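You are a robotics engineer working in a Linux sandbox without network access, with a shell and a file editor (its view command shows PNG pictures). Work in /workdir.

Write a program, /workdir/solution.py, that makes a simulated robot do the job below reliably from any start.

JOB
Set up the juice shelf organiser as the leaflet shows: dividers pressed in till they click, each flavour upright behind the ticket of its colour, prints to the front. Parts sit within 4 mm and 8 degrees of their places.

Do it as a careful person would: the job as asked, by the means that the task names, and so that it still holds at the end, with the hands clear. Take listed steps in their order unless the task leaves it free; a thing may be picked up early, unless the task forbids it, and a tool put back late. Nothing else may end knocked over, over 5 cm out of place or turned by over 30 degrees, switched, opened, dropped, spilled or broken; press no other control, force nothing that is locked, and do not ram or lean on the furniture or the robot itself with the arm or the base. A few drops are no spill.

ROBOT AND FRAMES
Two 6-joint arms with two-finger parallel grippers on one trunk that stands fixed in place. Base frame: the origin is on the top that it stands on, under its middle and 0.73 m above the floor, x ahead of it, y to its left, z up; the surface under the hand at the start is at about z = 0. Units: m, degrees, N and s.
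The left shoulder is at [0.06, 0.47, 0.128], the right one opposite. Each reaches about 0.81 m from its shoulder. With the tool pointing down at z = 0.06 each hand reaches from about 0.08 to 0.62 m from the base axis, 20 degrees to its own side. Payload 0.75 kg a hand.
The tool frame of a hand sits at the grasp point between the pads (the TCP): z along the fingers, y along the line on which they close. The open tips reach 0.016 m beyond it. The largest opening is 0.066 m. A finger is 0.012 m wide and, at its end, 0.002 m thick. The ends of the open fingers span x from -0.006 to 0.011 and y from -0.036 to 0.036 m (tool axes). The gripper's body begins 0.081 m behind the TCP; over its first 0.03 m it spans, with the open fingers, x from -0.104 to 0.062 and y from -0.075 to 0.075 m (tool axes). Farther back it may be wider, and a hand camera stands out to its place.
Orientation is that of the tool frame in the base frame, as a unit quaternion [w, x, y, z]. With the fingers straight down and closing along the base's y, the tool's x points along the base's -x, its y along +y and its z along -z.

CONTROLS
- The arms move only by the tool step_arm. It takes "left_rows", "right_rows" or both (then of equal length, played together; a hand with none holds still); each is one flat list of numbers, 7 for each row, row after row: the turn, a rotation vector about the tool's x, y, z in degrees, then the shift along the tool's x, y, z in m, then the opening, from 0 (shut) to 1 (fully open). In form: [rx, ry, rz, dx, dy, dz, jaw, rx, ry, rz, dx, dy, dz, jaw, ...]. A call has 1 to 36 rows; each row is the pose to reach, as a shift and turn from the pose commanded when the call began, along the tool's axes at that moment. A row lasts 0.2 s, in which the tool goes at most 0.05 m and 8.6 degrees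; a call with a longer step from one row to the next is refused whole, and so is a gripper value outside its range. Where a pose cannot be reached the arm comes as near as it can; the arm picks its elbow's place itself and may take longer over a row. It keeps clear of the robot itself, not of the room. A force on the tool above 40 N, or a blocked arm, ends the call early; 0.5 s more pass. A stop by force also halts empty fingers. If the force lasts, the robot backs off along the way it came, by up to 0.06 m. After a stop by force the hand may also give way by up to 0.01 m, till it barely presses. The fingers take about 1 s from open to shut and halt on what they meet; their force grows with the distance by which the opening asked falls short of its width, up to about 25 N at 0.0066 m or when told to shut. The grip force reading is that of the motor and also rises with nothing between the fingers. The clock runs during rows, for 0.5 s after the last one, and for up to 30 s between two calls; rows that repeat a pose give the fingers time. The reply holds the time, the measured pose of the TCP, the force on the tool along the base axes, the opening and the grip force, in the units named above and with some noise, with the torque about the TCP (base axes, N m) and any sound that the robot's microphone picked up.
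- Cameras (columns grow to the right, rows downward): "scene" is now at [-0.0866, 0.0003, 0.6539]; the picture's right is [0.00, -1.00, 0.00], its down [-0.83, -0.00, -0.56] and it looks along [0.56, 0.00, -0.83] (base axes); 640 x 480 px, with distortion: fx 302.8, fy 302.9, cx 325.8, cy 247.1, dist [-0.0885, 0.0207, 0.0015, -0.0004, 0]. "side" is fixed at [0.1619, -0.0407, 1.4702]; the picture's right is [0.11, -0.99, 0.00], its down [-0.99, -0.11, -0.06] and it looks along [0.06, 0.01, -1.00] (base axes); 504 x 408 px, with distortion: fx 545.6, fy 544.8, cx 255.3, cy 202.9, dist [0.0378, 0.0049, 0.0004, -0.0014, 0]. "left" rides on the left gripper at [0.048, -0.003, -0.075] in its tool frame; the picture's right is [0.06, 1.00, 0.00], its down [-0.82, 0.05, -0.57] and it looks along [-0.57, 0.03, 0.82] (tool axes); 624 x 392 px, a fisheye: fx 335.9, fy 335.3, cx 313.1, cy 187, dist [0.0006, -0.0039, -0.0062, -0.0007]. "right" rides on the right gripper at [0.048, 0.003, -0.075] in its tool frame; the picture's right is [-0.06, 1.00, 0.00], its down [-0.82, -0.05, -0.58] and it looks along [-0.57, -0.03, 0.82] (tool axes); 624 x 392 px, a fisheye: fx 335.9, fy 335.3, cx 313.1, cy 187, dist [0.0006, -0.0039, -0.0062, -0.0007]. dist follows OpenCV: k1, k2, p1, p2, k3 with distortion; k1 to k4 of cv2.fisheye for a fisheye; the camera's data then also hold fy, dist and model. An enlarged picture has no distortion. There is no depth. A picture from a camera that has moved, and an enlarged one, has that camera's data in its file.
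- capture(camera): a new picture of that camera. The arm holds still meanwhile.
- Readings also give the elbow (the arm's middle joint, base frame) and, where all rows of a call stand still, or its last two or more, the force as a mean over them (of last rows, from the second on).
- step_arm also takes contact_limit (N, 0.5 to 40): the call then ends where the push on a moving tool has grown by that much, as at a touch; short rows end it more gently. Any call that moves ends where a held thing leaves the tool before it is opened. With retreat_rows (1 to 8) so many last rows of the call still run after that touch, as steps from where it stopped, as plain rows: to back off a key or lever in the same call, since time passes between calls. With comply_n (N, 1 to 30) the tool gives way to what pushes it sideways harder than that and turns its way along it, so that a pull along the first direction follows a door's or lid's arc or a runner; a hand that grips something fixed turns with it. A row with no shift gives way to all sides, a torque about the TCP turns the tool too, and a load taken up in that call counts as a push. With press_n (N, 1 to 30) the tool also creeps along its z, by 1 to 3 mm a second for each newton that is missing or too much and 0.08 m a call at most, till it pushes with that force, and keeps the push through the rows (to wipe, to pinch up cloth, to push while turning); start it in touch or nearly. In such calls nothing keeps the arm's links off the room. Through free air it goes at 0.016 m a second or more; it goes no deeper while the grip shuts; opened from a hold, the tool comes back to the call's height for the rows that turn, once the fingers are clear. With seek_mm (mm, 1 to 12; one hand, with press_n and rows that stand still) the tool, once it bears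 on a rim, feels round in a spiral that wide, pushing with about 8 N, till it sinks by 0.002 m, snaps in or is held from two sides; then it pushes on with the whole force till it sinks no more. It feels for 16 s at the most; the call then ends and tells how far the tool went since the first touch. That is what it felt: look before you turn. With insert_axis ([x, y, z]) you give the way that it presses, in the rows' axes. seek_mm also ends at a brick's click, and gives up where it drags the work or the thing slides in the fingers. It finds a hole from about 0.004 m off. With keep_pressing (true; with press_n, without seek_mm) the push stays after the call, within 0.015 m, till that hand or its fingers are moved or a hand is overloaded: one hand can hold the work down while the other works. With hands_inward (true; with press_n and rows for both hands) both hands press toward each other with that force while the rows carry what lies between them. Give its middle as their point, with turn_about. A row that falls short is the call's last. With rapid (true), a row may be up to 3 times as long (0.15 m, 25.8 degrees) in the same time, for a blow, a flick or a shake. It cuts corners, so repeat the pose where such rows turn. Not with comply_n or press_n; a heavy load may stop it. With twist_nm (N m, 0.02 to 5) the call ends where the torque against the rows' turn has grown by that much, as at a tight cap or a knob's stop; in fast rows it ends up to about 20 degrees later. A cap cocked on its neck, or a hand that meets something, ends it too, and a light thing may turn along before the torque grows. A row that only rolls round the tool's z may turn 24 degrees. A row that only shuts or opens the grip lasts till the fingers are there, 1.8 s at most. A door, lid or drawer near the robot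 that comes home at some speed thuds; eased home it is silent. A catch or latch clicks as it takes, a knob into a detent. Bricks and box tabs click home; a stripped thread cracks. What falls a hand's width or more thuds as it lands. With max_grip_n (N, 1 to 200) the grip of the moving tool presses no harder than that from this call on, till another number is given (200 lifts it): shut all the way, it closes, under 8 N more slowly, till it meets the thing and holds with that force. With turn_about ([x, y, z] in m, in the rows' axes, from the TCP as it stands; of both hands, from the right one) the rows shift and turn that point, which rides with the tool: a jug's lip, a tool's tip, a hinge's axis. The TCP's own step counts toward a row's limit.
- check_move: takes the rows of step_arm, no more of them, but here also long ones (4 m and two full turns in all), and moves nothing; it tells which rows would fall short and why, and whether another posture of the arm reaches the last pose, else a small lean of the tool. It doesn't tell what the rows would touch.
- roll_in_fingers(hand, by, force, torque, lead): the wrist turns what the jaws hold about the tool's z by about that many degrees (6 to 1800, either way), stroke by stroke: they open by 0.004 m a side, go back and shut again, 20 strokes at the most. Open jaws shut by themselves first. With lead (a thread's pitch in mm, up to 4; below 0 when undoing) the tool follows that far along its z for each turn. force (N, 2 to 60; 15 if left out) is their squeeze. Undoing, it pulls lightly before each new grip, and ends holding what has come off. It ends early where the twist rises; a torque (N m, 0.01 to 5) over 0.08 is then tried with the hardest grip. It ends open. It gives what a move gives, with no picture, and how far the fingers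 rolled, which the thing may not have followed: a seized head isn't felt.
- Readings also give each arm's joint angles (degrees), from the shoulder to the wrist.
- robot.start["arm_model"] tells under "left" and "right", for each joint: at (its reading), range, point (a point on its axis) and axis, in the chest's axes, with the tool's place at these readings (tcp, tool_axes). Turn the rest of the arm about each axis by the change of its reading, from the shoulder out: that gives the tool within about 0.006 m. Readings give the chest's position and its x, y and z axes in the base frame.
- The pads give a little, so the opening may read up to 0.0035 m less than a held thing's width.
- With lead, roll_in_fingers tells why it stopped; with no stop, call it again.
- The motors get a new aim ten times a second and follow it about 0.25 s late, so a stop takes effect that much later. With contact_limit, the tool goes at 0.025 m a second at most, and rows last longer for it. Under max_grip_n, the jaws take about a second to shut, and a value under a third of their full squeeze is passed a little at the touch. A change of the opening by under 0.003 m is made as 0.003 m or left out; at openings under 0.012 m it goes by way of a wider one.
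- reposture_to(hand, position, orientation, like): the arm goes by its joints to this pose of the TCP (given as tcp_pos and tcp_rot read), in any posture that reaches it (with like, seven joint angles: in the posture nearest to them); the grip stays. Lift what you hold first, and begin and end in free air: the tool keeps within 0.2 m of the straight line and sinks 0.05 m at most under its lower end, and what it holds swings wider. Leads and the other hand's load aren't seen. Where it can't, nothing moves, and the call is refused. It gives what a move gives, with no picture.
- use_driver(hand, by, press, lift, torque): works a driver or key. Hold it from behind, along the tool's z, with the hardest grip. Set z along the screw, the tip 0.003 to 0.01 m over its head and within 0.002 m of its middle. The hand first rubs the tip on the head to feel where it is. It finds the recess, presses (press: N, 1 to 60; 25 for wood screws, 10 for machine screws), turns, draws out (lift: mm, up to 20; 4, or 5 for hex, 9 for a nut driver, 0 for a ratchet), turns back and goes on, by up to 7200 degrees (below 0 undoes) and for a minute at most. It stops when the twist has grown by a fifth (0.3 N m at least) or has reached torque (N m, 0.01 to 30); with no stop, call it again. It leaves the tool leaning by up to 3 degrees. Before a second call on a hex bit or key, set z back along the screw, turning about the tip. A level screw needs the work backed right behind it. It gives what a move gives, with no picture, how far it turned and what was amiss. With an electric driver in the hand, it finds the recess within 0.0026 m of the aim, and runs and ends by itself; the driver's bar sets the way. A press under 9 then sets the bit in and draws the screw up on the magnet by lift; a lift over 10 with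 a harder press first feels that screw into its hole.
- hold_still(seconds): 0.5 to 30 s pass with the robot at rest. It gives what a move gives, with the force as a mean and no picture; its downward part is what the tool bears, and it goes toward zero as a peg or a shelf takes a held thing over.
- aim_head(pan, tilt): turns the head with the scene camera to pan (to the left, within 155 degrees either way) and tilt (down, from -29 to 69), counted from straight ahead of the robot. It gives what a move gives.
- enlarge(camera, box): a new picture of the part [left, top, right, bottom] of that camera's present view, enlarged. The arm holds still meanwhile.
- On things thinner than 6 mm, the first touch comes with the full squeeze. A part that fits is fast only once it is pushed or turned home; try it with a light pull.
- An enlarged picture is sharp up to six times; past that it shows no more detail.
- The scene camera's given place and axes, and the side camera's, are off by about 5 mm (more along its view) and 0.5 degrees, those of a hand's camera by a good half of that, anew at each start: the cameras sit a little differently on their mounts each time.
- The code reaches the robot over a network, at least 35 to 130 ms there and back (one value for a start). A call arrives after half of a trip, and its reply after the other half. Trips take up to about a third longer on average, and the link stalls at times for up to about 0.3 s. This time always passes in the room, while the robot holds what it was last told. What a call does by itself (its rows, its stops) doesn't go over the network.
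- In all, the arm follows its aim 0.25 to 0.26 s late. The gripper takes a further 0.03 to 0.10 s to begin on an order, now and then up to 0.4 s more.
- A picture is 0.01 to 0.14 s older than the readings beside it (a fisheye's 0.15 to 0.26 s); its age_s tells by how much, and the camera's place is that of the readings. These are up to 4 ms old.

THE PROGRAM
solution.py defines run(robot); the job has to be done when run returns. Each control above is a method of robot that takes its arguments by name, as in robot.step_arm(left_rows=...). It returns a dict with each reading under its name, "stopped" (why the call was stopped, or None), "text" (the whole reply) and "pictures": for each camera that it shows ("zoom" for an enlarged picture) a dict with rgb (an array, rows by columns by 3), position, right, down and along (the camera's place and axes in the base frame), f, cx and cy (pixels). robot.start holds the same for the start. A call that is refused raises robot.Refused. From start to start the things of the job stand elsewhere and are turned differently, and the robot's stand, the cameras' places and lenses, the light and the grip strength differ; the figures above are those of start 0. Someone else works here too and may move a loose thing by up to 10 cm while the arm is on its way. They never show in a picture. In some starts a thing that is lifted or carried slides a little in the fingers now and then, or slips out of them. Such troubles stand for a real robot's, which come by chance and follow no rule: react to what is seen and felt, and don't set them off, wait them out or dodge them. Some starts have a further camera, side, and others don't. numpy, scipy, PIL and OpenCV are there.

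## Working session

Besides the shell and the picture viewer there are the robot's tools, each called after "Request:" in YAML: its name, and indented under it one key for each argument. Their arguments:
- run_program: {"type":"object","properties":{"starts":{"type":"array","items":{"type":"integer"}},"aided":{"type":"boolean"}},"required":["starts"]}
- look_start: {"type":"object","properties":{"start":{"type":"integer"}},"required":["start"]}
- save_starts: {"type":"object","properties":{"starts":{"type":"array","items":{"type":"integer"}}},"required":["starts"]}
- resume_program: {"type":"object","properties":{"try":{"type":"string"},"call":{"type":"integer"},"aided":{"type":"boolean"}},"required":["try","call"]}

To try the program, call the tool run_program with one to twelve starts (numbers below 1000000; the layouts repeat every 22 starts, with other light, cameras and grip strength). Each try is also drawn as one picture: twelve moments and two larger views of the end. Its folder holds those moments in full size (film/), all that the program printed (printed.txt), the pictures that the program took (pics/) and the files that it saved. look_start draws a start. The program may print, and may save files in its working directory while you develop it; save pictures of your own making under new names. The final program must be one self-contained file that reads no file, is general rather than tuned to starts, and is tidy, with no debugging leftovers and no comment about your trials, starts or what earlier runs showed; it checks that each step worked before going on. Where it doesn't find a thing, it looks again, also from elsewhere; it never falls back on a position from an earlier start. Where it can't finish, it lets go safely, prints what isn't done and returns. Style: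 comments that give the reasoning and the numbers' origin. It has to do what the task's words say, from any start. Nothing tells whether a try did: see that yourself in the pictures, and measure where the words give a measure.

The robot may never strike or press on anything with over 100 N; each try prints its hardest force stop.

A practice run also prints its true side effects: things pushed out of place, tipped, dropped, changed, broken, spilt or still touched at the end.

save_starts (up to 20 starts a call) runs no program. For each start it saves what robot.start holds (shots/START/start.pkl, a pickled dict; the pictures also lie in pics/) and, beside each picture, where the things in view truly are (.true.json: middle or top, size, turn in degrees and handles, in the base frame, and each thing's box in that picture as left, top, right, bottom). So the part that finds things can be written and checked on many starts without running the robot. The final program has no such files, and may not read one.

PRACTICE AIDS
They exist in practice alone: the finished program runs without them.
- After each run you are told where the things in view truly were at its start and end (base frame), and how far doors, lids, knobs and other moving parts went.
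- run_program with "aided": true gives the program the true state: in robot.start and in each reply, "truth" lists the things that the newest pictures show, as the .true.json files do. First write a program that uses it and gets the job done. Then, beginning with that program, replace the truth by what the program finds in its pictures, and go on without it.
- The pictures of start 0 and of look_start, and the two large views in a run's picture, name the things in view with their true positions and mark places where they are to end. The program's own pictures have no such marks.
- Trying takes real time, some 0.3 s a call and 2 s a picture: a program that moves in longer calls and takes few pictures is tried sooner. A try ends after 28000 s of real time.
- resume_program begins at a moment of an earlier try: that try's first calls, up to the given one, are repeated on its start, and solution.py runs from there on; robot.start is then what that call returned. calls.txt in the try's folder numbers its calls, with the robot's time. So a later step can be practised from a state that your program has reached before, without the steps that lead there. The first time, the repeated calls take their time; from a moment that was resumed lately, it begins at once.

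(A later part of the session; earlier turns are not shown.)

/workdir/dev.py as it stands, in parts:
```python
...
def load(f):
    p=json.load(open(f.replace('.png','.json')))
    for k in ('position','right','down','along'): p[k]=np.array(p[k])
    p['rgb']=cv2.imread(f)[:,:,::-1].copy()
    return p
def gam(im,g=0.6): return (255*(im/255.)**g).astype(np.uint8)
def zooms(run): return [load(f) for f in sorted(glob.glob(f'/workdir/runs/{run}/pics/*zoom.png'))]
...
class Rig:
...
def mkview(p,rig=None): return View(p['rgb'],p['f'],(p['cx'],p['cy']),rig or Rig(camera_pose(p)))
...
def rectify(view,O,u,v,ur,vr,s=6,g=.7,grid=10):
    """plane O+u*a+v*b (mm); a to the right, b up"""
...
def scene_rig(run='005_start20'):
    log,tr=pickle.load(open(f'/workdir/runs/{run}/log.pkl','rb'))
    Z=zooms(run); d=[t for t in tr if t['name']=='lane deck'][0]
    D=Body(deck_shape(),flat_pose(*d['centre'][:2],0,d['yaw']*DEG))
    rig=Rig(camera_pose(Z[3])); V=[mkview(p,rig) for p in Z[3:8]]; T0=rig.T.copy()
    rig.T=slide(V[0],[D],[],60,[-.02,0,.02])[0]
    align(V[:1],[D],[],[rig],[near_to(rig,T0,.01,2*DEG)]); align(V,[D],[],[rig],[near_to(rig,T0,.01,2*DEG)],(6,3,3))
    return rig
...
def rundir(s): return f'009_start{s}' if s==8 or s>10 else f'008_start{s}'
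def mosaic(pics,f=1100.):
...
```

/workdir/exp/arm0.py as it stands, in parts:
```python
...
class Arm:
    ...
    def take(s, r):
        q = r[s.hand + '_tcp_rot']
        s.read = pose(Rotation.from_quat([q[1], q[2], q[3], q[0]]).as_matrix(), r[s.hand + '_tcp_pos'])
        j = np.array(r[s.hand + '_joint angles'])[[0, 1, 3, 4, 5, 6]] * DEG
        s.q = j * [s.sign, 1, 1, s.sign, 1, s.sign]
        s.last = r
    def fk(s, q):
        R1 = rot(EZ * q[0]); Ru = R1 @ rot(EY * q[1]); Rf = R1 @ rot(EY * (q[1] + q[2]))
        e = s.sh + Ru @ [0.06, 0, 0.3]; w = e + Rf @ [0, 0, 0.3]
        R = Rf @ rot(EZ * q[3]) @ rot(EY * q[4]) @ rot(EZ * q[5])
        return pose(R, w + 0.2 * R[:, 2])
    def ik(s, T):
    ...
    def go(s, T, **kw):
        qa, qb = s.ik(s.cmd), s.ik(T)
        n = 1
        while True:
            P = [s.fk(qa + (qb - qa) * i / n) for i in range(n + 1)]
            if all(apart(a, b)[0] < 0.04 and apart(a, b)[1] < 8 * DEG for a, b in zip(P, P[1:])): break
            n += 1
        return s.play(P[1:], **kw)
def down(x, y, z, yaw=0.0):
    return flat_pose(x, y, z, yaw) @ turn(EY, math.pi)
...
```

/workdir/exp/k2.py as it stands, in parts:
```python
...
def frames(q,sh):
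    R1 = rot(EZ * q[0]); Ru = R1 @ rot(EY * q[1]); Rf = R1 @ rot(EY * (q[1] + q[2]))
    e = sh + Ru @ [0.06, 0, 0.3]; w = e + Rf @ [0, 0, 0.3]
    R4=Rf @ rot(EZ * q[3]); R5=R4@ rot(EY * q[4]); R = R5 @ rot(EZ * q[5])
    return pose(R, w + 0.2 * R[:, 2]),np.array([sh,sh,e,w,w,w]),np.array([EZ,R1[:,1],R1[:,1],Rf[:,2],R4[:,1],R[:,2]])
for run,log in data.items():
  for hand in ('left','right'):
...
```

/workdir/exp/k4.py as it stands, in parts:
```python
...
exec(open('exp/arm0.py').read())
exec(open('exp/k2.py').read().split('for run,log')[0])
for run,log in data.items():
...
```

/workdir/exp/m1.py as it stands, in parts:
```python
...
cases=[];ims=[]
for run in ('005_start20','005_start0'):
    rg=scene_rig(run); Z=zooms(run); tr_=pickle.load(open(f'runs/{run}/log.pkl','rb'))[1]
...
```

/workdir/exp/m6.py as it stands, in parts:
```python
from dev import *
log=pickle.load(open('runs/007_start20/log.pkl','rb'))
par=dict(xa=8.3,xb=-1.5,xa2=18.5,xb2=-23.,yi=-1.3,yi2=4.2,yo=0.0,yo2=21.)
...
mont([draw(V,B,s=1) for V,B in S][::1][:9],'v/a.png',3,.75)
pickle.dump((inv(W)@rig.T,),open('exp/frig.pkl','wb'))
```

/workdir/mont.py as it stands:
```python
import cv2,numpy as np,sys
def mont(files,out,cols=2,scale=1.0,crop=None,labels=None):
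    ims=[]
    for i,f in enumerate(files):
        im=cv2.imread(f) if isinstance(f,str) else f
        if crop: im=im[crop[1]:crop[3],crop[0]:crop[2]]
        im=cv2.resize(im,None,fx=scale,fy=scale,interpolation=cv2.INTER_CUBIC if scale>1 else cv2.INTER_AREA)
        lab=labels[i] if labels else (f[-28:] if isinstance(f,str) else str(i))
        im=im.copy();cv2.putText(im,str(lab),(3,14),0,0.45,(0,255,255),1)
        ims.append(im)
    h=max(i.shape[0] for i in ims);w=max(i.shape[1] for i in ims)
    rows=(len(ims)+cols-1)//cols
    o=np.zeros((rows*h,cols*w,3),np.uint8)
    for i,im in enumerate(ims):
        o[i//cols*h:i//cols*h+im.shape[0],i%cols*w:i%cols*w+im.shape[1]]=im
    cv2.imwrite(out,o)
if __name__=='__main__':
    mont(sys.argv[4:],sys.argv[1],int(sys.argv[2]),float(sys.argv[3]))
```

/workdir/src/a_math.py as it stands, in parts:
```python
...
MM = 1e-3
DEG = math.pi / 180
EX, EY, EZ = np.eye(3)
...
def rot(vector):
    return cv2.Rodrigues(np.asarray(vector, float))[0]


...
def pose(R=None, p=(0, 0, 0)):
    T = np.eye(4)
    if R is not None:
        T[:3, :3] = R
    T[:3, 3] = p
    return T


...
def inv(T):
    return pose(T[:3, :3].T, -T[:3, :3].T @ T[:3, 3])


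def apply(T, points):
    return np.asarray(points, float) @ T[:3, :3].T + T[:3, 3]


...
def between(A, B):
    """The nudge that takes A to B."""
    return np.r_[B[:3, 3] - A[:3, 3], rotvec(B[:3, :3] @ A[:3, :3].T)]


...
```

View /workdir/v/a.png

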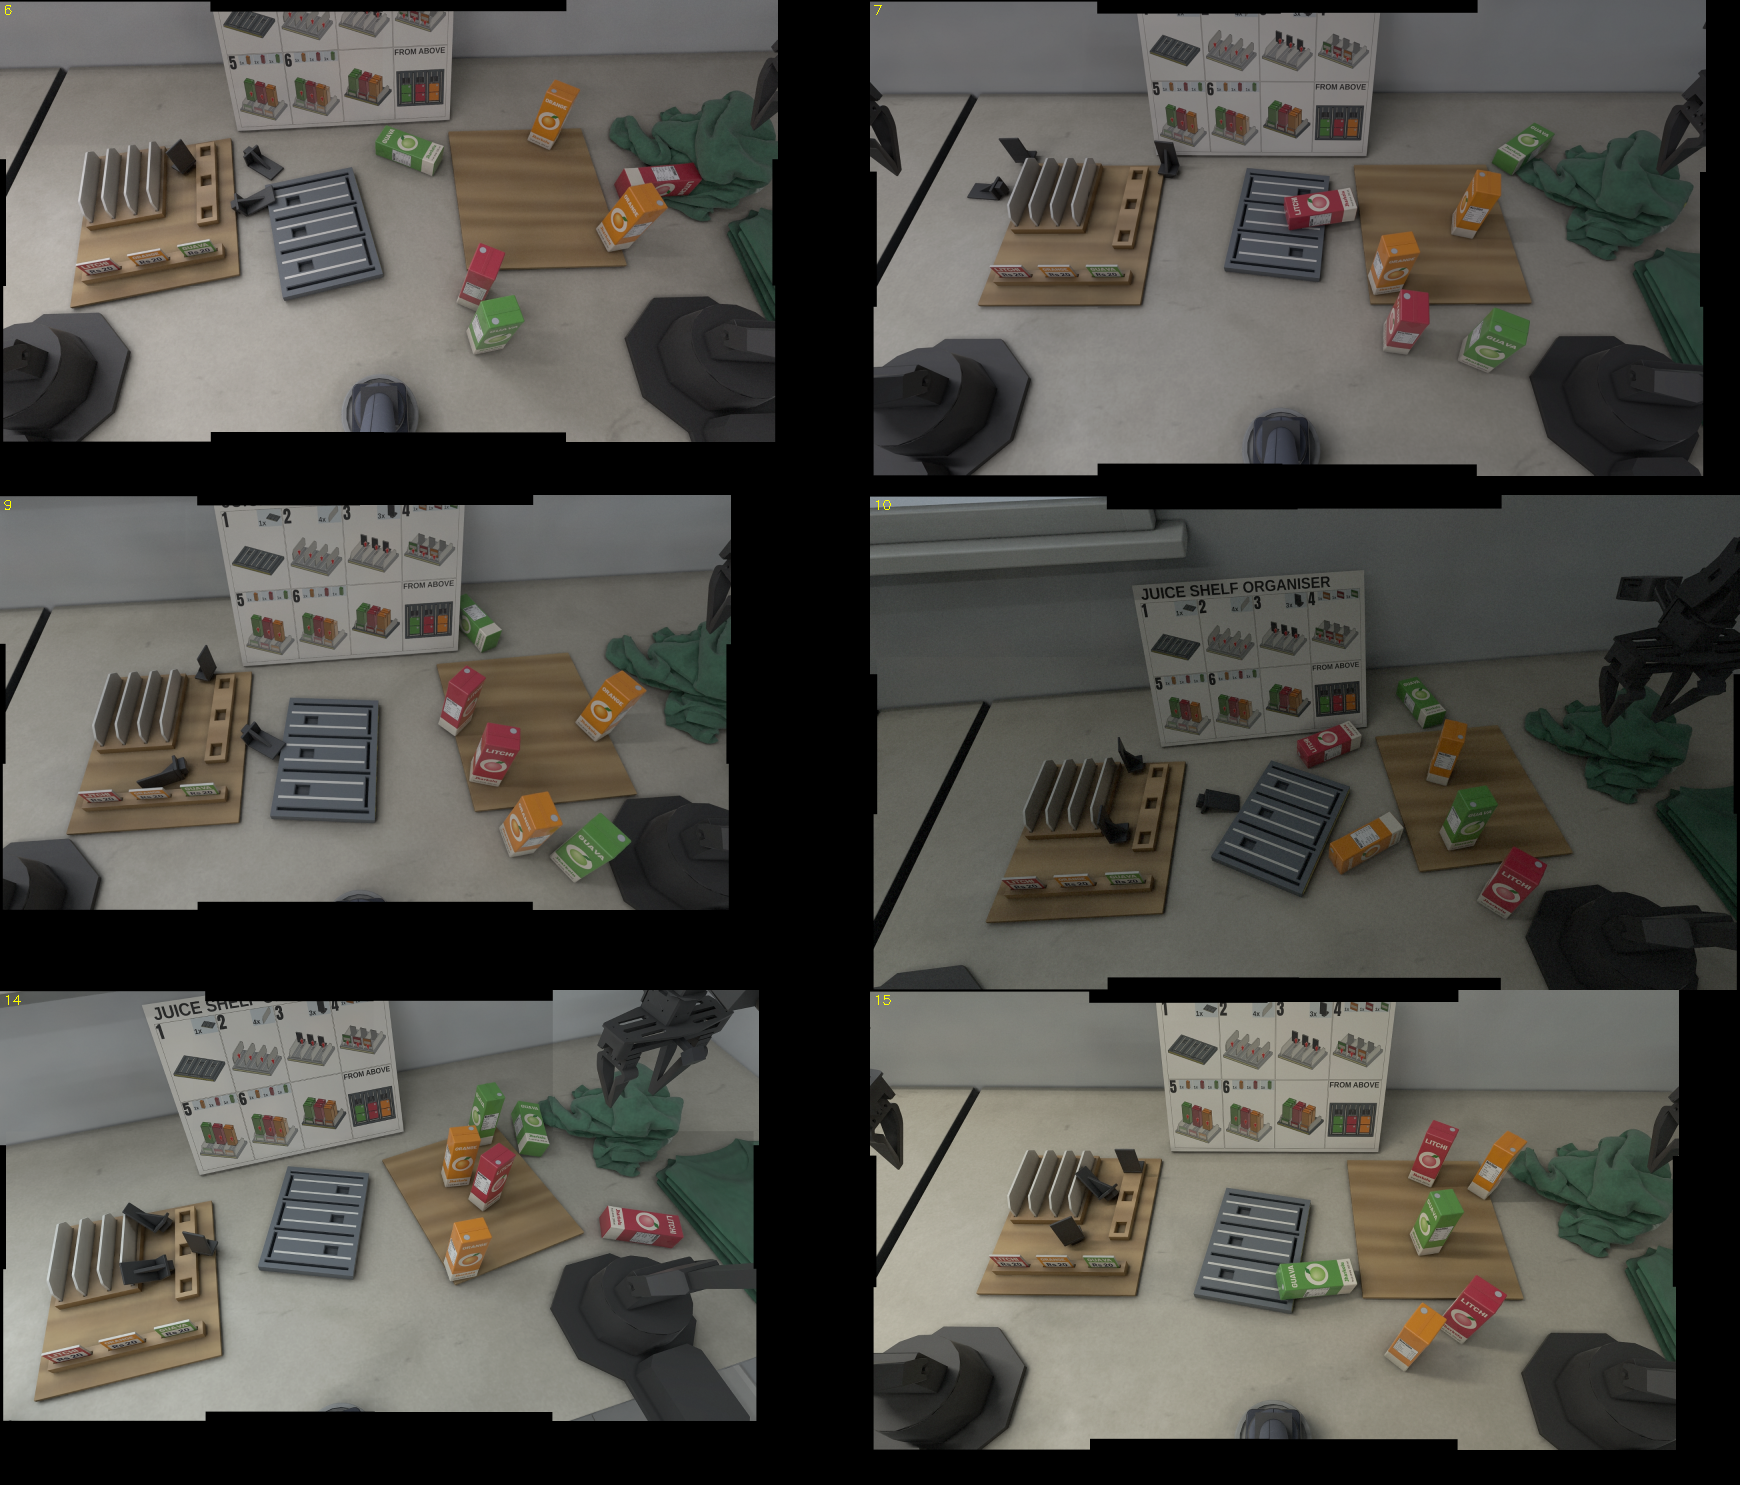

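```bash
cd /workdir
cat > exp/f1.py <<'E'
from dev import *
exec(open('exp/arm0.py').read())
A=Arm.__new__(Arm); A.sh=np.array([.06,.47,.128])
log,tr=pickle.load(open('runs/006_start20/log.pkl','rb'))
for tag,c,r,t,f in log['fr']:
    print('%-5s %.1f'%(tag,t),A.ik(r)/DEG,(A.ik(c)-A.ik(r))/DEG,f)
L,_=pickle.load(open('runs/005_start20/log.pkl','rb')); print(L[0].keys())
for l in L[:6]:
    print(between(A.fk(l['q']),l['read'])/U)
st=pickle.load(open('shots/20/start.pkl','rb')); print(st['arm_model']['left']); print({k:v for k,v in st['pictures']['left'].items() if k!='rgb'})
E
./py exp/f1.py
```

```text
      50.4 [-69.94  22.01  64.35   0.39  93.49  -0.94] [-0.08  0.14  0.3  -0.39 -0.29 -0.32] [-3.8, 10.7, -3.8]
down  51.2 [-69.99  22.06  64.45   0.43  93.09  -0.9 ] [-0.02  0.03  1.25 -0.43 -0.88 -0.36] [1.5, -2.2, 4.7]
down  52.1 [-70.01  22.11  65.48   0.36  92.11  -1.03] [-0.01 -0.05  1.23 -0.36 -0.87 -0.23] [1.4, -2.0, 3.0]
down  52.9 [-70.09  22.22  66.32   0.39  91.32  -1.11] [ 0.08 -0.18  1.37 -0.39 -1.04 -0.15] [0.6, -1.7, 4.3]
down  53.8 [-70.11  22.16  67.44   0.39  90.25  -1.14] [ 0.09 -0.12  1.2  -0.39 -0.93 -0.12] [1.5, -2.4, 3.6]
down  54.6 [-70.12  22.1   68.66   0.41  89.25  -1.16] [ 0.11 -0.04  0.9  -0.41 -0.87 -0.1 ] [0.8, -2.9, 4.4]
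down  55.5 [-70.11  22.12  69.48   0.39  88.26  -1.06] [ 0.09 -0.01  0.97 -0.39 -0.81 -0.2 ] [2.3, -2.8, 4.3]
down  56.3 [-70.1   22.06  70.7    0.39  87.1   -1.06] [ 0.08  0.11  0.62 -0.39 -0.58 -0.21] [1.1, -3.1, 4.1]
down  57.2 [-70.14  22.08  71.26   0.36  86.36  -1.1 ] [ 0.12  0.16  0.9  -0.36 -0.75 -0.17] [0.7, -1.8, 4.2]
wait  58.9 [-70.13  22.2   71.23   0.39  86.43  -1.09] [ 0.12  0.04  0.93 -0.39 -0.83 -0.17] [1.2, -1.3, 3.8]
wait  60.5 [-70.14  22.15  71.37   0.39  86.33  -1.1 ] [ 0.12  0.08  0.79 -0.39 -0.72 -0.17] [0.3, -0.5, 3.0]
wait  62.2 [-70.13  22.14  71.45   0.39  86.26  -1.09] [ 0.12  0.1   0.7  -0.39 -0.66 -0.17] [0.8, -0.5, 2.0]
wait  63.9 [-70.1   22.19  71.44   0.32  86.31  -1.06] [ 0.08  0.04  0.71 -0.32 -0.71 -0.21] [-0.3, -0.4, 0.7]
up    64.8 [-70.07  22.2   71.46   0.25  86.39  -1.02] [ 0.05 -0.02  0.03 -0.25 -0.05 -0.24] [-1.5, 3.2, -1.1]
up    65.6 [-70.1   22.28  70.93   0.33  87.31  -1.06] [ 0.09 -0.15 -0.13 -0.33 -0.24 -0.2 ] [-3.7, 8.5, -3.6]
up    66.5 [-70.1   22.24  70.32   0.33  87.96  -1.15] [ 0.09 -0.15 -0.22 -0.33 -0.14 -0.11] [-2.8, 8.1, -3.6]
up    67.3 [-70.1   22.3   69.45   0.33  88.76  -1.14] [ 0.08 -0.24 -0.08 -0.33 -0.2  -0.12] [-2.8, 7.8, -4.8]
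up    68.2 [-70.11  22.25  68.75   0.33  89.52  -1.14] [ 0.09 -0.21 -0.11 -0.33 -0.2  -0.12] [-3.1, 7.8, -4.0]
up    69.0 [-70.08  22.25  67.8    0.31  90.31  -1.11] [ 0.06 -0.21  0.07 -0.31 -0.23 -0.15] [-3.6, 9.1, -4.3]
up    69.9 [-70.13  22.31  67.25   0.43  91.03  -1.16] [ 0.12 -0.26 -0.15 -0.43 -0.18 -0.1 ] [-2.9, 8.3, -4.2]
up    70.7 [-70.15  22.28  66.63   0.43  91.68  -1.17] [ 0.14 -0.21 -0.32 -0.43 -0.05 -0.09] [-2.4, 8.1, -5.6]
wait  72.3 [-70.08  22.35  66.42   0.27  91.84  -1.01] [ 0.06 -0.29 -0.11 -0.27 -0.22 -0.25] [-2.5, 6.9, -3.5]
wait  74.0 [-70.1   22.31  66.39   0.33  91.82  -1.03] [ 0.09 -0.24 -0.08 -0.33 -0.2  -0.23] [-1.5, 5.4, -4.2]
wait  75.7 [-70.11  22.35  66.28   0.33  91.89  -1.04] [ 0.09 -0.29  0.03 -0.33 -0.26 -0.22] [-2.6, 5.7, -2.6]
wait  77.3 [-70.12  22.38  66.19   0.33  91.96  -1.04] [ 0.1  -0.31  0.12 -0.33 -0.33 -0.22] [-0.1, 4.1, -2.3]
down  78.2 [-70.11  22.35  66.38   0.28  91.47  -1.13] [ 0.09 -0.3   0.72 -0.28 -0.62 -0.13] [2.2, -3.6, 3.2]
down  79.1 [-70.09  22.28  67.16   0.28  90.76  -1.11] [ 0.07 -0.24  0.72 -0.28 -0.68 -0.15] [0.2, -3.4, 4.1]
down  79.9 [-70.1   22.32  67.96   0.28  89.92  -1.13] [ 0.08 -0.28  0.68 -0.28 -0.6  -0.14] [1.5, -5.7, 3.6]
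down  80.8 [-70.1   22.3   68.6    0.28  89.3   -1.14] [ 0.09 -0.24  0.77 -0.28 -0.73 -0.13] [2.4, -4.5, 3.5]
down  81.6 [-70.09  22.29  69.17   0.25  88.58  -1.03] [ 0.07 -0.2   0.92 -0.25 -0.76 -0.23] [1.1, -3.2, 3.9]
down  82.5 [-70.12  22.37  69.87   0.35  87.87  -1.07] [ 0.11 -0.24  0.93 -0.35 -0.8  -0.19] [2.1, -3.5, 3.4]
down  83.3 [-70.12  22.28  70.87   0.35  86.96  -1.08] [ 0.11 -0.1   0.61 -0.35 -0.62 -0.18] [1.1, -4.7, 3.4]
down  84.2 [-70.1   22.33  71.3    0.32  86.32  -1.06] [ 0.09 -0.1   0.86 -0.32 -0.71 -0.2 ] [1.1, -2.4, 3.5]
x+    85.0 [-70.1   22.34  71.35   0.32  86.26  -1.06] [ 0.26  0.01  0.64 -0.32 -0.59 -0.03] [-0.4, 0.5, 2.7]
x+    85.9 [-69.89  22.32  71.4    0.32  86.23  -1.  ] [ 0.22  0.14  0.41 -0.32 -0.5   0.09] [-0.6, 1.0, 1.9]
x+    86.8 [-69.7   22.44  71.22   0.25  86.37  -0.81] [ 0.2   0.13  0.41 -0.25 -0.58  0.07] [-2.2, 4.6, -0.6]
x+    87.6 [-69.54  22.46  71.19   0.25  86.38  -0.65] [ 0.21  0.22  0.26 -0.25 -0.52  0.07] [-2.1, 4.8, 0.5]
x+    88.5 [-69.41  22.54  71.26   0.35  86.3   -0.53] [ 0.25  0.26  0.02 -0.35 -0.38  0.13] [-3.7, 9.6, -3.1]
x-    89.3 [-69.37  22.54  71.24   0.25  86.26  -0.48] [ 0.04  0.14  0.21 -0.25 -0.39 -0.09] [-1.9, 6.1, -1.8]
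x-    90.2 [-69.38  22.53  71.27   0.25  86.23  -0.49] [-0.12  0.04  0.36 -0.25 -0.44 -0.25] [-0.5, 2.9, 0.7]
x-    91.0 [-69.61  22.57  71.24   0.25  86.23  -0.56] [-0.06 -0.11  0.57 -0.25 -0.5  -0.36] [0.5, -0.9, 2.9]
x-    91.9 [-69.85  22.55  71.27   0.25  86.22  -0.8 ] [ 0.01 -0.2   0.71 -0.25 -0.55 -0.29] [-0.3, 1.3, 0.3]
x-    92.7 [-69.97  22.62  71.2    0.35  86.29  -0.93] [-0.04 -0.38  0.96 -0.35 -0.68 -0.33] [1.2, -2.0, 2.4]
y+    93.6 [-70.    22.58  71.82   0.24  86.06  -1.05] [ 0.05 -0.64  0.81 -0.24 -0.62 -0.15] [2.4, -7.1, 3.3]
y+    94.5 [-70.02  22.53  72.42   0.29  85.83  -1.07] [ 0.13 -0.89  0.68 -0.29 -0.56 -0.07] [2.3, -7.8, 2.8]
y+    95.3 [-70.01  22.48  72.91   0.25  85.63  -1.06] [ 0.18 -1.14  0.64 -0.25 -0.53 -0.01] [3.8, -8.7, 2.0]
y+    96.2 [-70.02  22.53  73.13   0.31  85.69  -1.08] [ 0.26 -1.48  0.88 -0.31 -0.74  0.07] [3.5, -10.1, 3.1]
y+    97.0 [-69.97  22.44  73.55   0.24  85.44  -1.02] [ 0.27 -1.69  0.92 -0.24 -0.66  0.08] [2.8, -10.9, 1.7]
y-    97.9 [-69.96  22.42  73.57   0.24  85.45  -1.02] [ 0.2  -1.38  0.45 -0.24 -0.51  0.01] [1.9, -4.1, -0.6]
y-    98.7 [-69.96  22.44  73.5    0.24  85.5   -1.01] [ 0.13 -1.1   0.06 -0.24 -0.4  -0.06] [-1.0, 2.4, -4.4]
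y-    99.6 [-69.97  22.41  73.33   0.28  85.45  -1.03] [ 0.08 -0.78 -0.24 -0.28 -0.18 -0.11] [-2.3, 5.0, -4.8]
y-    100.4 [-69.98  22.48  72.67   0.29  85.63  -1.03] [ 0.02 -0.54 -0.04 -0.29 -0.19 -0.17] [-3.3, 6.3, -3.8]
y-    101.3 [-70.09  22.48  72.21   0.33  85.84  -1.15] [ 0.08 -0.24 -0.05 -0.33 -0.23 -0.11] [-2.9, 8.1, -3.5]
y-    102.1 [-70.1   22.5   71.59   0.35  86.02  -1.16] [ 0.02  0.04  0.1  -0.35 -0.24 -0.17] [-3.7, 10.6, -3.5]
dict_keys(['hand', 'qa', 'cmd', 'q', 'read', 'pic', 'r'])
[-0.12  0.52  0.66  0.11 -0.06  0.03]
[ 0.14  0.67  0.44 -0.01  0.01  0.09]
[ 0.16  0.42  1.07 -0.03  0.05  0.13]
[-0.14  0.15  1.38 -0.11  0.02  0.12]
[ 0.45 -0.05  0.75 -0.07 -0.09  0.03]
[-0.14 -0.02  0.97 -0.01  0.01 -0.02]
{'at': [49.82, 6.43, 0.0, 70.79, 0.15, 103.47, 49.77], 'range': [[-175.0, 175.0], [-104.0, 70.0], [0.0, 0.0], [2.0, 178.0], [-175.0, 175.0], [-105.0, 126.0], [-175.0, 175.0]], 'point': [[0.06, 0.47, -0.048], [0.06, 0.47, 0.0], [0.06, 0.47, 0.0], [0.1198, 0.3991, 0.2915], [0.2457, 0.2501, 0.3357], [0.3086, 0.1756, 0.3579], [0.3076, 0.1764, 0.2531]], 'axis': [[0.0, 0.0, -1.0], [0.7641, 0.6451, 0.0], [0.0, 0.0, 0.0], [0.7641, 0.6451, 0.0], [-0.6292, 0.7451, -0.2213], [0.7644, 0.6447, -0.0025], [0.0096, -0.0075, 0.9999]], 'slides': [False, False, False, False, False, False, False], 'tcp': [0.3067, 0.1771, 0.1581], 'tool_axes': [[-1.0, 0.0006, 0.0088], [0.0007, 1.0, 0.0075], [-0.0088, 0.0075, -0.9999]]}
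{'position': array([0.26, 0.17, 0.36]), 'right': array([-0.06,  1.  ,  0.01]), 'down': array([0.82, 0.04, 0.57]), 'along': array([ 0.57,  0.04, -0.82]), 'f': 335.9, 'cx': 313.1, 'cy': 187.0, 'fy': 335.3, 'dist': array([ 0.  , -0.  , -0.01, -0.  ]), 'model': 'fisheye', 'age_s': 0.205}
```

```bash
cd /workdir && cat > exp/f2.py <<'E'
from dev import *
exec(open('exp/arm0.py').read())
exec(open('exp/k2.py').read().split('for run,log')[0].replace('from dev import *',''))
for run in ('005_start20','005_start0'):
  L0,_=pickle.load(open(f'runs/{run}/log.pkl','rb'))
  for hand in ('left','right'):
    A=Arm.__new__(Arm); A.sh=np.array([.06,.47 if hand=='left' else -.47,.128])
    L=[l for l in L0 if l['hand']==hand]; E=[];D=[];G=[]
    for l in L:
        qc,qr=A.ik(l['cmd']),A.ik(l['read'])
        if qc is None or qr is None: continue
        T,P,Ax=frames(qr,A.sh)
        pts=[(P[1]+P[2])/2,(P[2]+P[3])/2,T[:3,3]-.11*T[:3,2]]; ms=[.8,.8,.9]
        tau=[sum(m*np.cross(p-P[i],-EZ)@Ax[i] for k,(p,m) in enumerate(zip(pts,ms)) if k>=min(i-1,2)) for i in range(6)]
        E.append((qc-qr)/DEG);D.append((qc-l['qa'])/DEG);G.append(tau)
    E,D,G=map(np.array,(E,D,G)); print(run,hand)
    for j in range(6):
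        ok=abs(D[:,j])>3; X=np.c_[np.ones(ok.sum()),np.sign(D[ok,j]),G[ok,j]]
        c=np.linalg.solve(X.T@X+1e-4*np.eye(3),X.T@E[ok,j]); print('  ',j,c,'res %.2f'%(E[ok,j]-X@c).std(),'tau',G[ok,j].mean().round(2),G[ok,j].std().round(2),ok.sum())
log=pickle.load(open('runs/007_start20/log.pkl','rb')); C,=pickle.load(open('exp/frig.pkl','rb')); ref=log['x0']['read']
ims=[]
for k,u,v,O in (('y1w',EZ,EX,[0,0,0]),('x1w',EZ,EY,[0,0,0]),('m0w',EZ,EX,[0,0,0]),('n1w',EZ,EY,[0,0,0])):
    l=log[k]; V=mkview(l['pic'],Rig(C)); T=inv(ref)@l['read']
    ims.append(rectify(V,apply(T,np.array(O)*MM),T[:3,:3]@u,T[:3,:3]@v,(-250,30),(-130,90),s=2.5,g=.55,grid=20))
mont(ims,'v/a.png',2,1.0)
E
./py exp/f2.py
```

```text
005_start20 left
   0 [0.15 0.12 0.  ] res 0.09 tau 0.0 0.0 16
   1 [ 0.65  1.15 -1.63] res 0.25 tau 0.77 0.09 14
   2 [ 2.99  0.31 -7.68] res 0.40 tau 0.39 0.01 18
   3 [-0.37  0.16  3.47] res 0.16 tau -0.01 0.02 16
   4 [-0.13  0.06 -1.06] res 0.23 tau 0.0 0.01 15
   5 [ 0.15  0.19 -0.  ] res 0.17 tau -0.0 0.0 18
005_start20 right
   0 [-0.11  0.08  0.  ] res 0.11 tau 0.0 0.0 14
   1 [ 0.68  1.05 -1.26] res 0.17 tau 0.72 0.11 17
   2 [ 1.96  0.41 -5.16] res 0.29 tau 0.39 0.01 17
   3 [0.18 0.09 9.93] res 0.11 tau 0.0 0.02 15
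   4 [ -0.06   0.2  -11.32] res 0.17 tau 0.0 0.01 16
   5 [-0.23  0.27 -0.  ] res 0.23 tau -0.0 0.0 18
005_start0 left
   0 [0.08 0.09 0.  ] res 0.08 tau 0.0 0.0 13
   1 [ 1.74  0.95 -3.12] res 0.31 tau 0.83 0.1 17
   2 [ 15.29   0.08 -38.13] res 0.57 tau 0.39 0.01 17
   3 [-0.27  0.08  3.11] res 0.14 tau -0.01 0.02 16
   4 [-0.3  -0.06  0.92] res 0.35 tau 0.01 0.01 17
   5 [0.09 0.1  0.  ] res 0.15 tau -0.0 0.0 18
005_start0 right
   0 [-0.01  0.08  0.  ] res 0.12 tau 0.0 0.0 16
   1 [ 4.53  1.17 -6.09] res 0.27 tau 0.86 0.06 16
   2 [ 15.67   0.38 -38.89] res 0.27 tau 0.39 0.02 15
   3 [0.09 0.14 5.75] res 0.14 tau -0.0 0.02 18
   4 [-0.3   0.13 17.18] res 0.24 tau 0.01 0.01 18
   5 [-0.03  0.19  0.  ] res 0.21 tau -0.0 0.0 15
```

View /workdir/v/a.png

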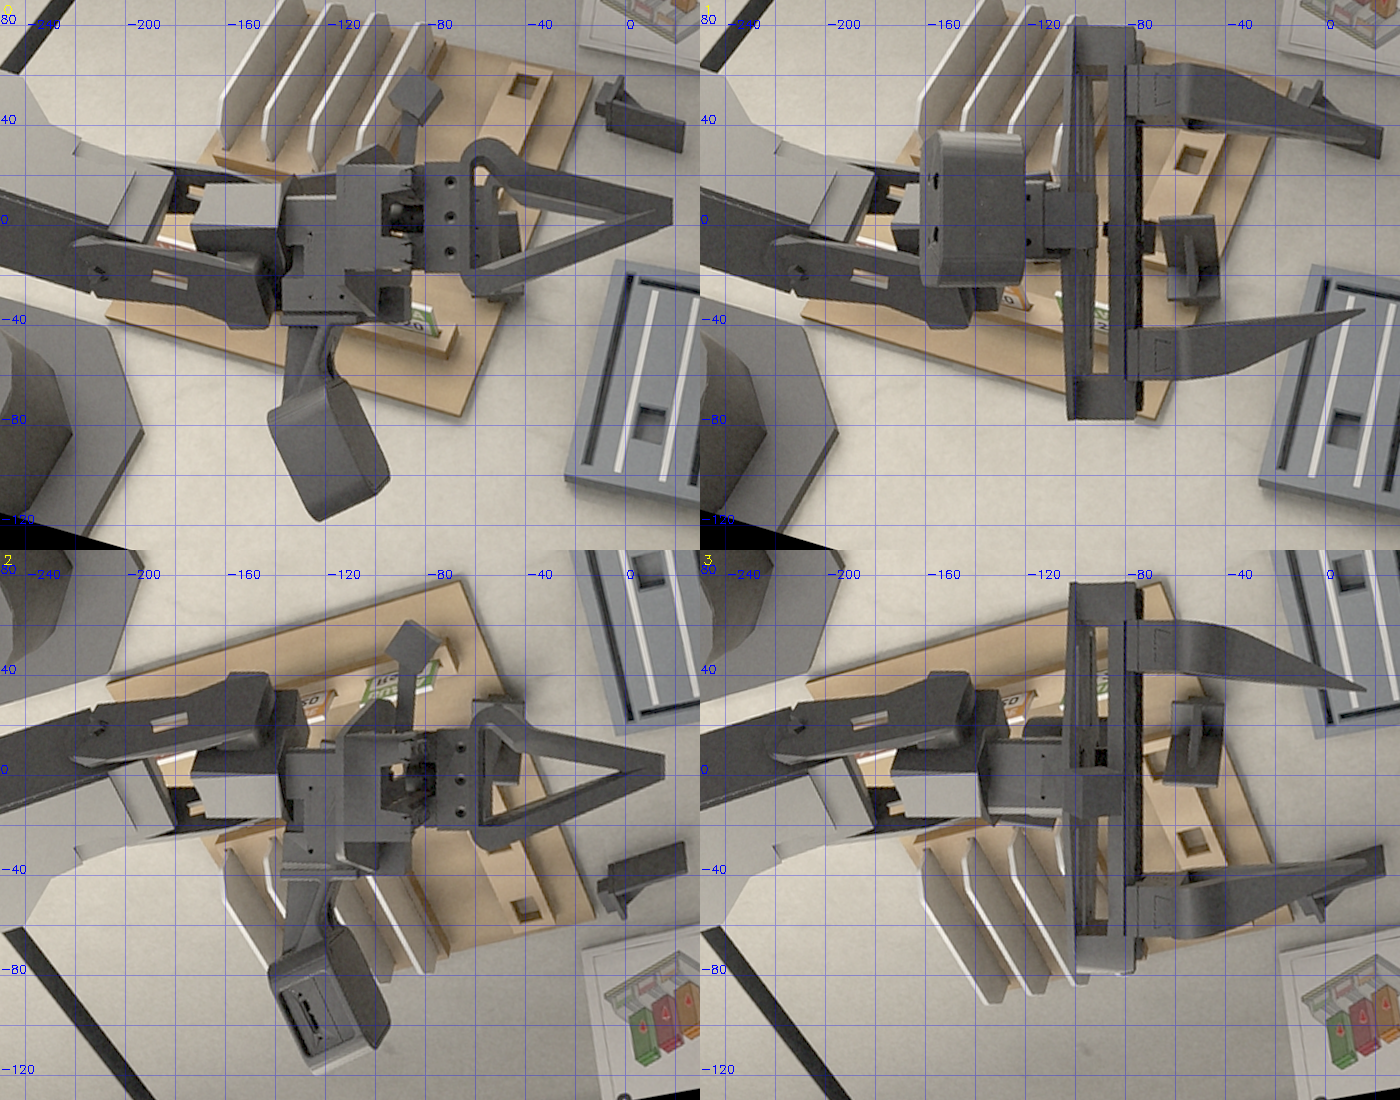

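```bash
cd /workdir
cat > exp/e5.py <<'E'
import pickle, time
def run(robot):
    L, R = Arm(robot, 'left'), Arm(robot, 'right'); log = []
    rng = np.random.default_rng(0)
    for A, s in ((L, 1), (R, -1)):
        T = down(0.27, 0.48 * s, 0.28, 0); q = Rotation.from_matrix(T[:3, :3]).as_quat()
        r = robot.reposture_to(hand=A.hand, position=T[:3, 3].tolist(), orientation=[q[3], q[0], q[1], q[2]])
        A.take(r); A.cmd = T; print(r['text'][:200] if s > 0 else '', between(T, A.read) / MM)
    for A, s in ((L, 1), (R, -1)):
        for i in range(26):
            while True:
                T = pose(rot(np.r_[rng.uniform(-.5, .5, 2), 0]) @ down(0, 0, 0, rng.uniform(-3, 3))[:3, :3], (rng.uniform(.17, .42), s * rng.uniform(0.02, .42), rng.uniform(.2, .27)))
                q = A.ik(T)
                if q is not None and abs(q[5]) < 2.9 and .4 < q[4] < 2 and q[2] > .45 and q[2] < 2.3: break
            qa = A.ik(A.cmd); A.go(T, hold=3); r1 = A.read.copy(); q1 = A.q.copy()
            log.append(dict(hand=A.hand, qa=qa, cmd=T, read=r1, q=q1, f=A.last[A.hand + '_force']))
        A.go(down(0.27, 0.48 * s, 0.28, 0))
    pickle.dump(log, open('log.pkl', 'wb'))
E
cat src/a_math.py exp/arm0.py exp/e5.py > solution.py
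```

```text
(no output)
```

Request:
run_program:
  starts: [20,3]
  aided: true

```text
start 20: the program ran to its end; ended at 256 s after 59 calls; force stops 0; side effects: none; picture: runs/010_start20/film.png
truly, at the start (base frame, m): lane deck middle [0.237, -0.007, 0.008], turned 95.0 degrees; back stop middle [0.436, 0.126, 0.018], turned 121.0 degrees; back stop middle [0.267, 0.182, 0.044], turned 110.0 degrees; back stop middle [0.268, 0.295, 0.044], turned 116.0 degrees; guava shelf ticket middle [0.215, 0.23, 0.031], turned -90.0 degrees; litchi shelf ticket middle [0.215, 0.38, 0.031], turned -90.0 degrees; orange shelf ticket middle [0.215, 0.305, 0.031], turned -90.0 degrees; guava drink carton middle [0.269, -0.337, 0.068], turned -48.0 degrees; litchi drink carton middle [0.178, -0.321, 0.068], turned -125.0 degrees; orange drink carton middle [0.18, -0.234, 0.068], turned 30.0 degrees; guava drink carton middle [0.383, -0.392, 0.068], turned 124.0 degrees; litchi drink carton middle [0.287, -0.221, 0.068], turned -42.0 degrees; orange drink carton middle [0.465, -0.376, 0.068], turned -155.0 degrees; lane divider middle [0.385, 0.41, 0.034], turned -90.0 degrees; lane divider middle [0.385, 0.374, 0.034], turned -90.0 degrees; lane divider middle [0.385, 0.338, 0.034], turned -90.0 degrees
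truly, at the end (base frame, m): lane deck middle [0.237, -0.007, 0.008], turned 95.0 degrees; back stop middle [0.436, 0.126, 0.018], turned 121.0 degrees; back stop middle [0.267, 0.182, 0.044], turned 110.0 degrees; back stop middle [0.268, 0.295, 0.044], turned 116.0 degrees; guava shelf ticket middle [0.215, 0.23, 0.031], turned -90.0 degrees; litchi shelf ticket middle [0.215, 0.38, 0.031], turned -90.0 degrees; orange shelf ticket middle [0.215, 0.305, 0.031], turned -90.0 degrees; guava drink carton middle [0.269, -0.337, 0.068], turned -48.0 degrees; litchi drink carton middle [0.178, -0.321, 0.068], turned -125.0 degrees; orange drink carton middle [0.18, -0.234, 0.068], turned 30.0 degrees; guava drink carton middle [0.383, -0.392, 0.068], turned 124.0 degrees; litchi drink carton middle [0.287, -0.221, 0.068], turned -42.0 degrees; orange drink carton middle [0.465, -0.376, 0.068], turned -155.0 degrees; lane divider middle [0.385, 0.41, 0.034], turned -90.0 degrees; lane divider middle [0.385, 0.374, 0.034], turned -90.0 degrees; lane divider middle [0.385, 0.338, 0.034], turned -90.0 degrees
time: 1.8
left_tcp_pos: [0.2729, 0.4796, 0.2766]
left_tcp_rot: [-0.011, -0.001, 1.0, 0.0]
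left_force: [6.7, -0.1, 4.8]
left_ft_torque: [0.05, 0.2, 0.03]
left_gripper_width: 0.066
left_grasp_force: 0.1 [ 2.90000000e+00 -4.00000000e-01 -3.40000000e+00 -1.21982665e-16
  2.19991054e+01  1.99991867e+00]
 [ 2.3         1.         -3.8         1.999932   19.99932004 -1.999932  ]

start 3: the program ran to its end; ended at 250 s after 59 calls; force stops 0; side effects: none; picture: runs/010_start3/film.png
truly, at the start (base frame, m): lane deck middle [0.308, -0.088, 0.008], turned 3.0 degrees; back stop middle [0.544, 0.275, 0.018], turned -144.0 degrees; back stop middle [0.408, 0.136, 0.044], turned 179.0 degrees; back stop middle [0.335, 0.207, 0.044], turned -139.0 degrees; guava shelf ticket middle [0.247, 0.155, 0.031], turned -76.0 degrees; litchi shelf ticket middle [0.211, 0.3, 0.031], turned -76.0 degrees; orange shelf ticket middle [0.229, 0.228, 0.031], turned -76.0 degrees; guava drink carton middle [0.278, -0.353, 0.068], turned -28.0 degrees; litchi drink carton middle [0.121, -0.281, 0.06], turned -34.0 degrees; orange drink carton middle [0.321, -0.411, 0.027], turned 168.0 degrees; guava drink carton middle [0.37, -0.305, 0.068], turned 20.0 degrees; litchi drink carton middle [0.449, -0.411, 0.068], turned 151.0 degrees; orange drink carton middle [0.495, -0.278, 0.068], turned -81.0 degrees; lane divider middle [0.369, 0.37, 0.034], turned -76.0 degrees; lane divider middle [0.377, 0.335, 0.034], turned -76.0 degrees; lane divider middle [0.386, 0.3, 0.034], turned -76.0 degrees
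truly, at the end (base frame, m): lane deck middle [0.308, -0.088, 0.008], turned 3.0 degrees; back stop middle [0.544, 0.275, 0.018], turned -144.0 degrees; back stop middle [0.408, 0.136, 0.044], turned 179.0 degrees; back stop middle [0.335, 0.207, 0.044], turned -139.0 degrees; guava shelf ticket middle [0.247, 0.155, 0.031], turned -76.0 degrees; litchi shelf ticket middle [0.211, 0.3, 0.031], turned -76.0 degrees; orange shelf ticket middle [0.229, 0.228, 0.031], turned -76.0 degrees; guava drink carton middle [0.278, -0.353, 0.068], turned -28.0 degrees; litchi drink carton middle [0.121, -0.281, 0.06], turned -34.0 degrees; orange drink carton middle [0.321, -0.411, 0.027], turned 168.0 degrees; guava drink carton middle [0.37, -0.305, 0.068], turned 20.0 degrees; litchi drink carton middle [0.449, -0.411, 0.068], turned 151.0 degrees; orange drink carton middle [0.495, -0.278, 0.068], turned -81.0 degrees; lane divider middle [0.369, 0.37, 0.034], turned -76.0 degrees; lane divider middle [0.377, 0.335, 0.034], turned -76.0 degrees; lane divider middle [0.386, 0.3, 0.034], turned -76.0 degrees
time: 1.8
left_tcp_pos: [0.2746, 0.4797, 0.276]
left_tcp_rot: [-0.007, 0.001, 1.0, 0.001]
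left_force: [6.4, 0.0, 3.7]
left_ft_torque: [0.02, -0.26, 0.0]
left_gripper_width: 0.0659
left_grasp_force: 0. [ 4.6        -0.3        -4.          1.999966   13.99976201 -1.999966  ]
 [ 4.50000000e+00  1.10000000e+00 -3.30000000e+00 -2.45644304e-16
  9.99990334e+00  3.99996133e+00]
```

```bash
cd /workdir && cat > exp/f3.py <<'E'
from dev import *
exec(open('exp/arm0.py').read())
exec(open('exp/k2.py').read().split('for run,log')[0].replace('from dev import *',''))
for run in ('010_start20','010_start3'):
  L0=pickle.load(open(f'runs/{run}/log.pkl','rb'))
  for hand in ('left','right'):
    A=Arm.__new__(Arm); A.sh=np.array([.06,.47 if hand=='left' else -.47,.128])
    L=[l for l in L0 if l['hand']==hand]; E=[];D=[];G=[];Q=[]
    for l in L:
        qc,qr=A.ik(l['cmd']),A.ik(l['read'])
        if qc is None or qr is None: continue
        T,P,Ax=frames(qr,A.sh)
        pts=[(P[1]+P[2])/2,(P[2]+P[3])/2,T[:3,3]-.11*T[:3,2]-.02*T[:3,0]]; ms=[.8,.8,.9]
        tau=[sum(m*np.cross(p-P[i],-EZ)@Ax[i] for k,(p,m) in enumerate(zip(pts,ms)) if k>=min(i-1,2)) for i in range(6)]
        E.append((qc-qr)/DEG);D.append((qc-l['qa'])/DEG);G.append(tau); Q.append((qr-l['q'])/DEG)
    E,D,G,Q=map(np.array,(E,D,G,Q)); print(run,hand,'ik(read)-q',Q.mean(0),Q.std(0))
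    for j in range(6):
        ok=abs(D[:,j])>3; X=np.c_[np.ones(ok.sum()),np.sign(D[ok,j]),G[ok,j]]
        c=np.linalg.solve(X.T@X+1e-6*np.eye(3),X.T@E[ok,j]); X2=X[:,1:]; c2=np.linalg.solve(X2.T@X2+1e-6*np.eye(2),X2.T@E[ok,j]); print('  ',j,c,'res %.2f'%(E[ok,j]-X@c).std(),c2,'res %.2f'%np.sqrt(((E[ok,j]-X2@c2)**2).mean()),'tau',G[ok,j].mean().round(2),G[ok,j].std().round(2),ok.sum())
E
./py exp/f3.py
```

```text
010_start20 left ik(read)-q [-0.   -0.09  0.03 -0.01  0.05 -0.05] [0.05 0.06 0.06 0.08 0.06 0.07]
   0 [-0.06  0.16  0.  ] res 0.16 [0.17 0.  ] res 0.17 tau 0.0 0.0 21
   1 [-0.16  0.81 -1.3 ] res 0.19 [ 0.84 -1.63] res 0.20 tau 0.47 0.2 23
   2 [-0.15  0.33 -0.46] res 0.21 [ 0.33 -0.86] res 0.21 tau 0.38 0.02 24
   3 [-0.06  0.11 -7.65] res 0.14 [ 0.11 -7.49] res 0.15 tau -0.0 0.02 22
   4 [-0.03  0.22 -2.69] res 0.12 [ 0.22 -2.26] res 0.13 tau -0.01 0.02 22
   5 [-0.05  0.19  3.56] res 0.17 [0.2  2.63] res 0.18 tau 0.0 0.0 26
010_start20 right ik(read)-q [ 0.01 -0.09  0.06 -0.    0.01  0.06] [0.05 0.06 0.07 0.07 0.07 0.1 ]
   0 [0.05 0.15 0.  ] res 0.13 [0.16 0.  ] res 0.14 tau 0.0 0.0 25
   1 [ 0.12  0.78 -2.  ] res 0.16 [ 0.77 -1.76] res 0.16 tau 0.48 0.16 22
   2 [-0.67  0.2   0.86] res 0.28 [ 0.22 -0.86] res 0.28 tau 0.39 0.02 25
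   3 [ 0.02  0.17 -3.78] res 0.13 [ 0.17 -3.99] res 0.14 tau -0.0 0.02 22
   4 [-0.01  0.14 -3.76] res 0.24 [ 0.14 -3.75] res 0.24 tau 0.0 0.02 23
   5 [  0.07   0.26 -12.51] res 0.14 [  0.27 -10.13] res 0.15 tau 0.0 0.0 26
010_start3 left ik(read)-q [ 0.01 -0.05  0.01 -0.    0.07 -0.06] [0.05 0.05 0.06 0.07 0.07 0.07]
   0 [-0.01  0.13  0.  ] res 0.13 [0.13 0.  ] res 0.13 tau 0.0 0.0 21
   1 [-0.27  0.85 -1.24] res 0.20 [ 0.92 -1.78] res 0.22 tau 0.47 0.2 23
   2 [ 0.33  0.41 -1.7 ] res 0.22 [ 0.41 -0.84] res 0.23 tau 0.38 0.02 24
   3 [ 0.04  0.05 -6.88] res 0.12 [ 0.05 -6.97] res 0.13 tau -0.0 0.03 22
   4 [ 0.03  0.23 -1.55] res 0.20 [ 0.23 -2.01] res 0.20 tau -0.01 0.02 22
   5 [  0.06   0.19 -12.44] res 0.18 [  0.19 -11.32] res 0.19 tau 0.0 0.0 26
010_start3 right ik(read)-q [-0.01 -0.08  0.04  0.01  0.05  0.04] [0.04 0.07 0.08 0.05 0.09 0.07]
   0 [-0.    0.16  0.  ] res 0.13 [0.16 0.  ] res 0.13 tau 0.0 0.0 25
   1 [-0.13  0.8  -1.56] res 0.20 [ 0.81 -1.81] res 0.20 tau 0.48 0.16 22
   2 [ 0.02  0.48 -0.84] res 0.23 [ 0.48 -0.79] res 0.23 tau 0.39 0.02 25
   3 [ 0.05  0.13 -4.15] res 0.09 [ 0.13 -4.59] res 0.11 tau -0.0 0.03 22
   4 [-0.05  0.16 -3.5 ] res 0.22 [ 0.17 -3.42] res 0.22 tau 0.0 0.02 23
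   5 [ -0.01   0.2  -10.19] res 0.19 [  0.2  -10.45] res 0.19 tau 0.0 0.0 26
```

```bash
cd /workdir && cat > exp/m9.py <<'E'
from dev import *
ims=[]
for s in (10,14,9):
    m=mosaic(zooms(rundir(s))[:12]); V=mkview(m)
    ims.append(gam(m['rgb'][:560,300:1400],.6)[:,:,::-1])
cv2.imwrite('v/a.png',np.vstack(ims[:2]))
E
./py exp/m9.py
```

```text
(no output)
```

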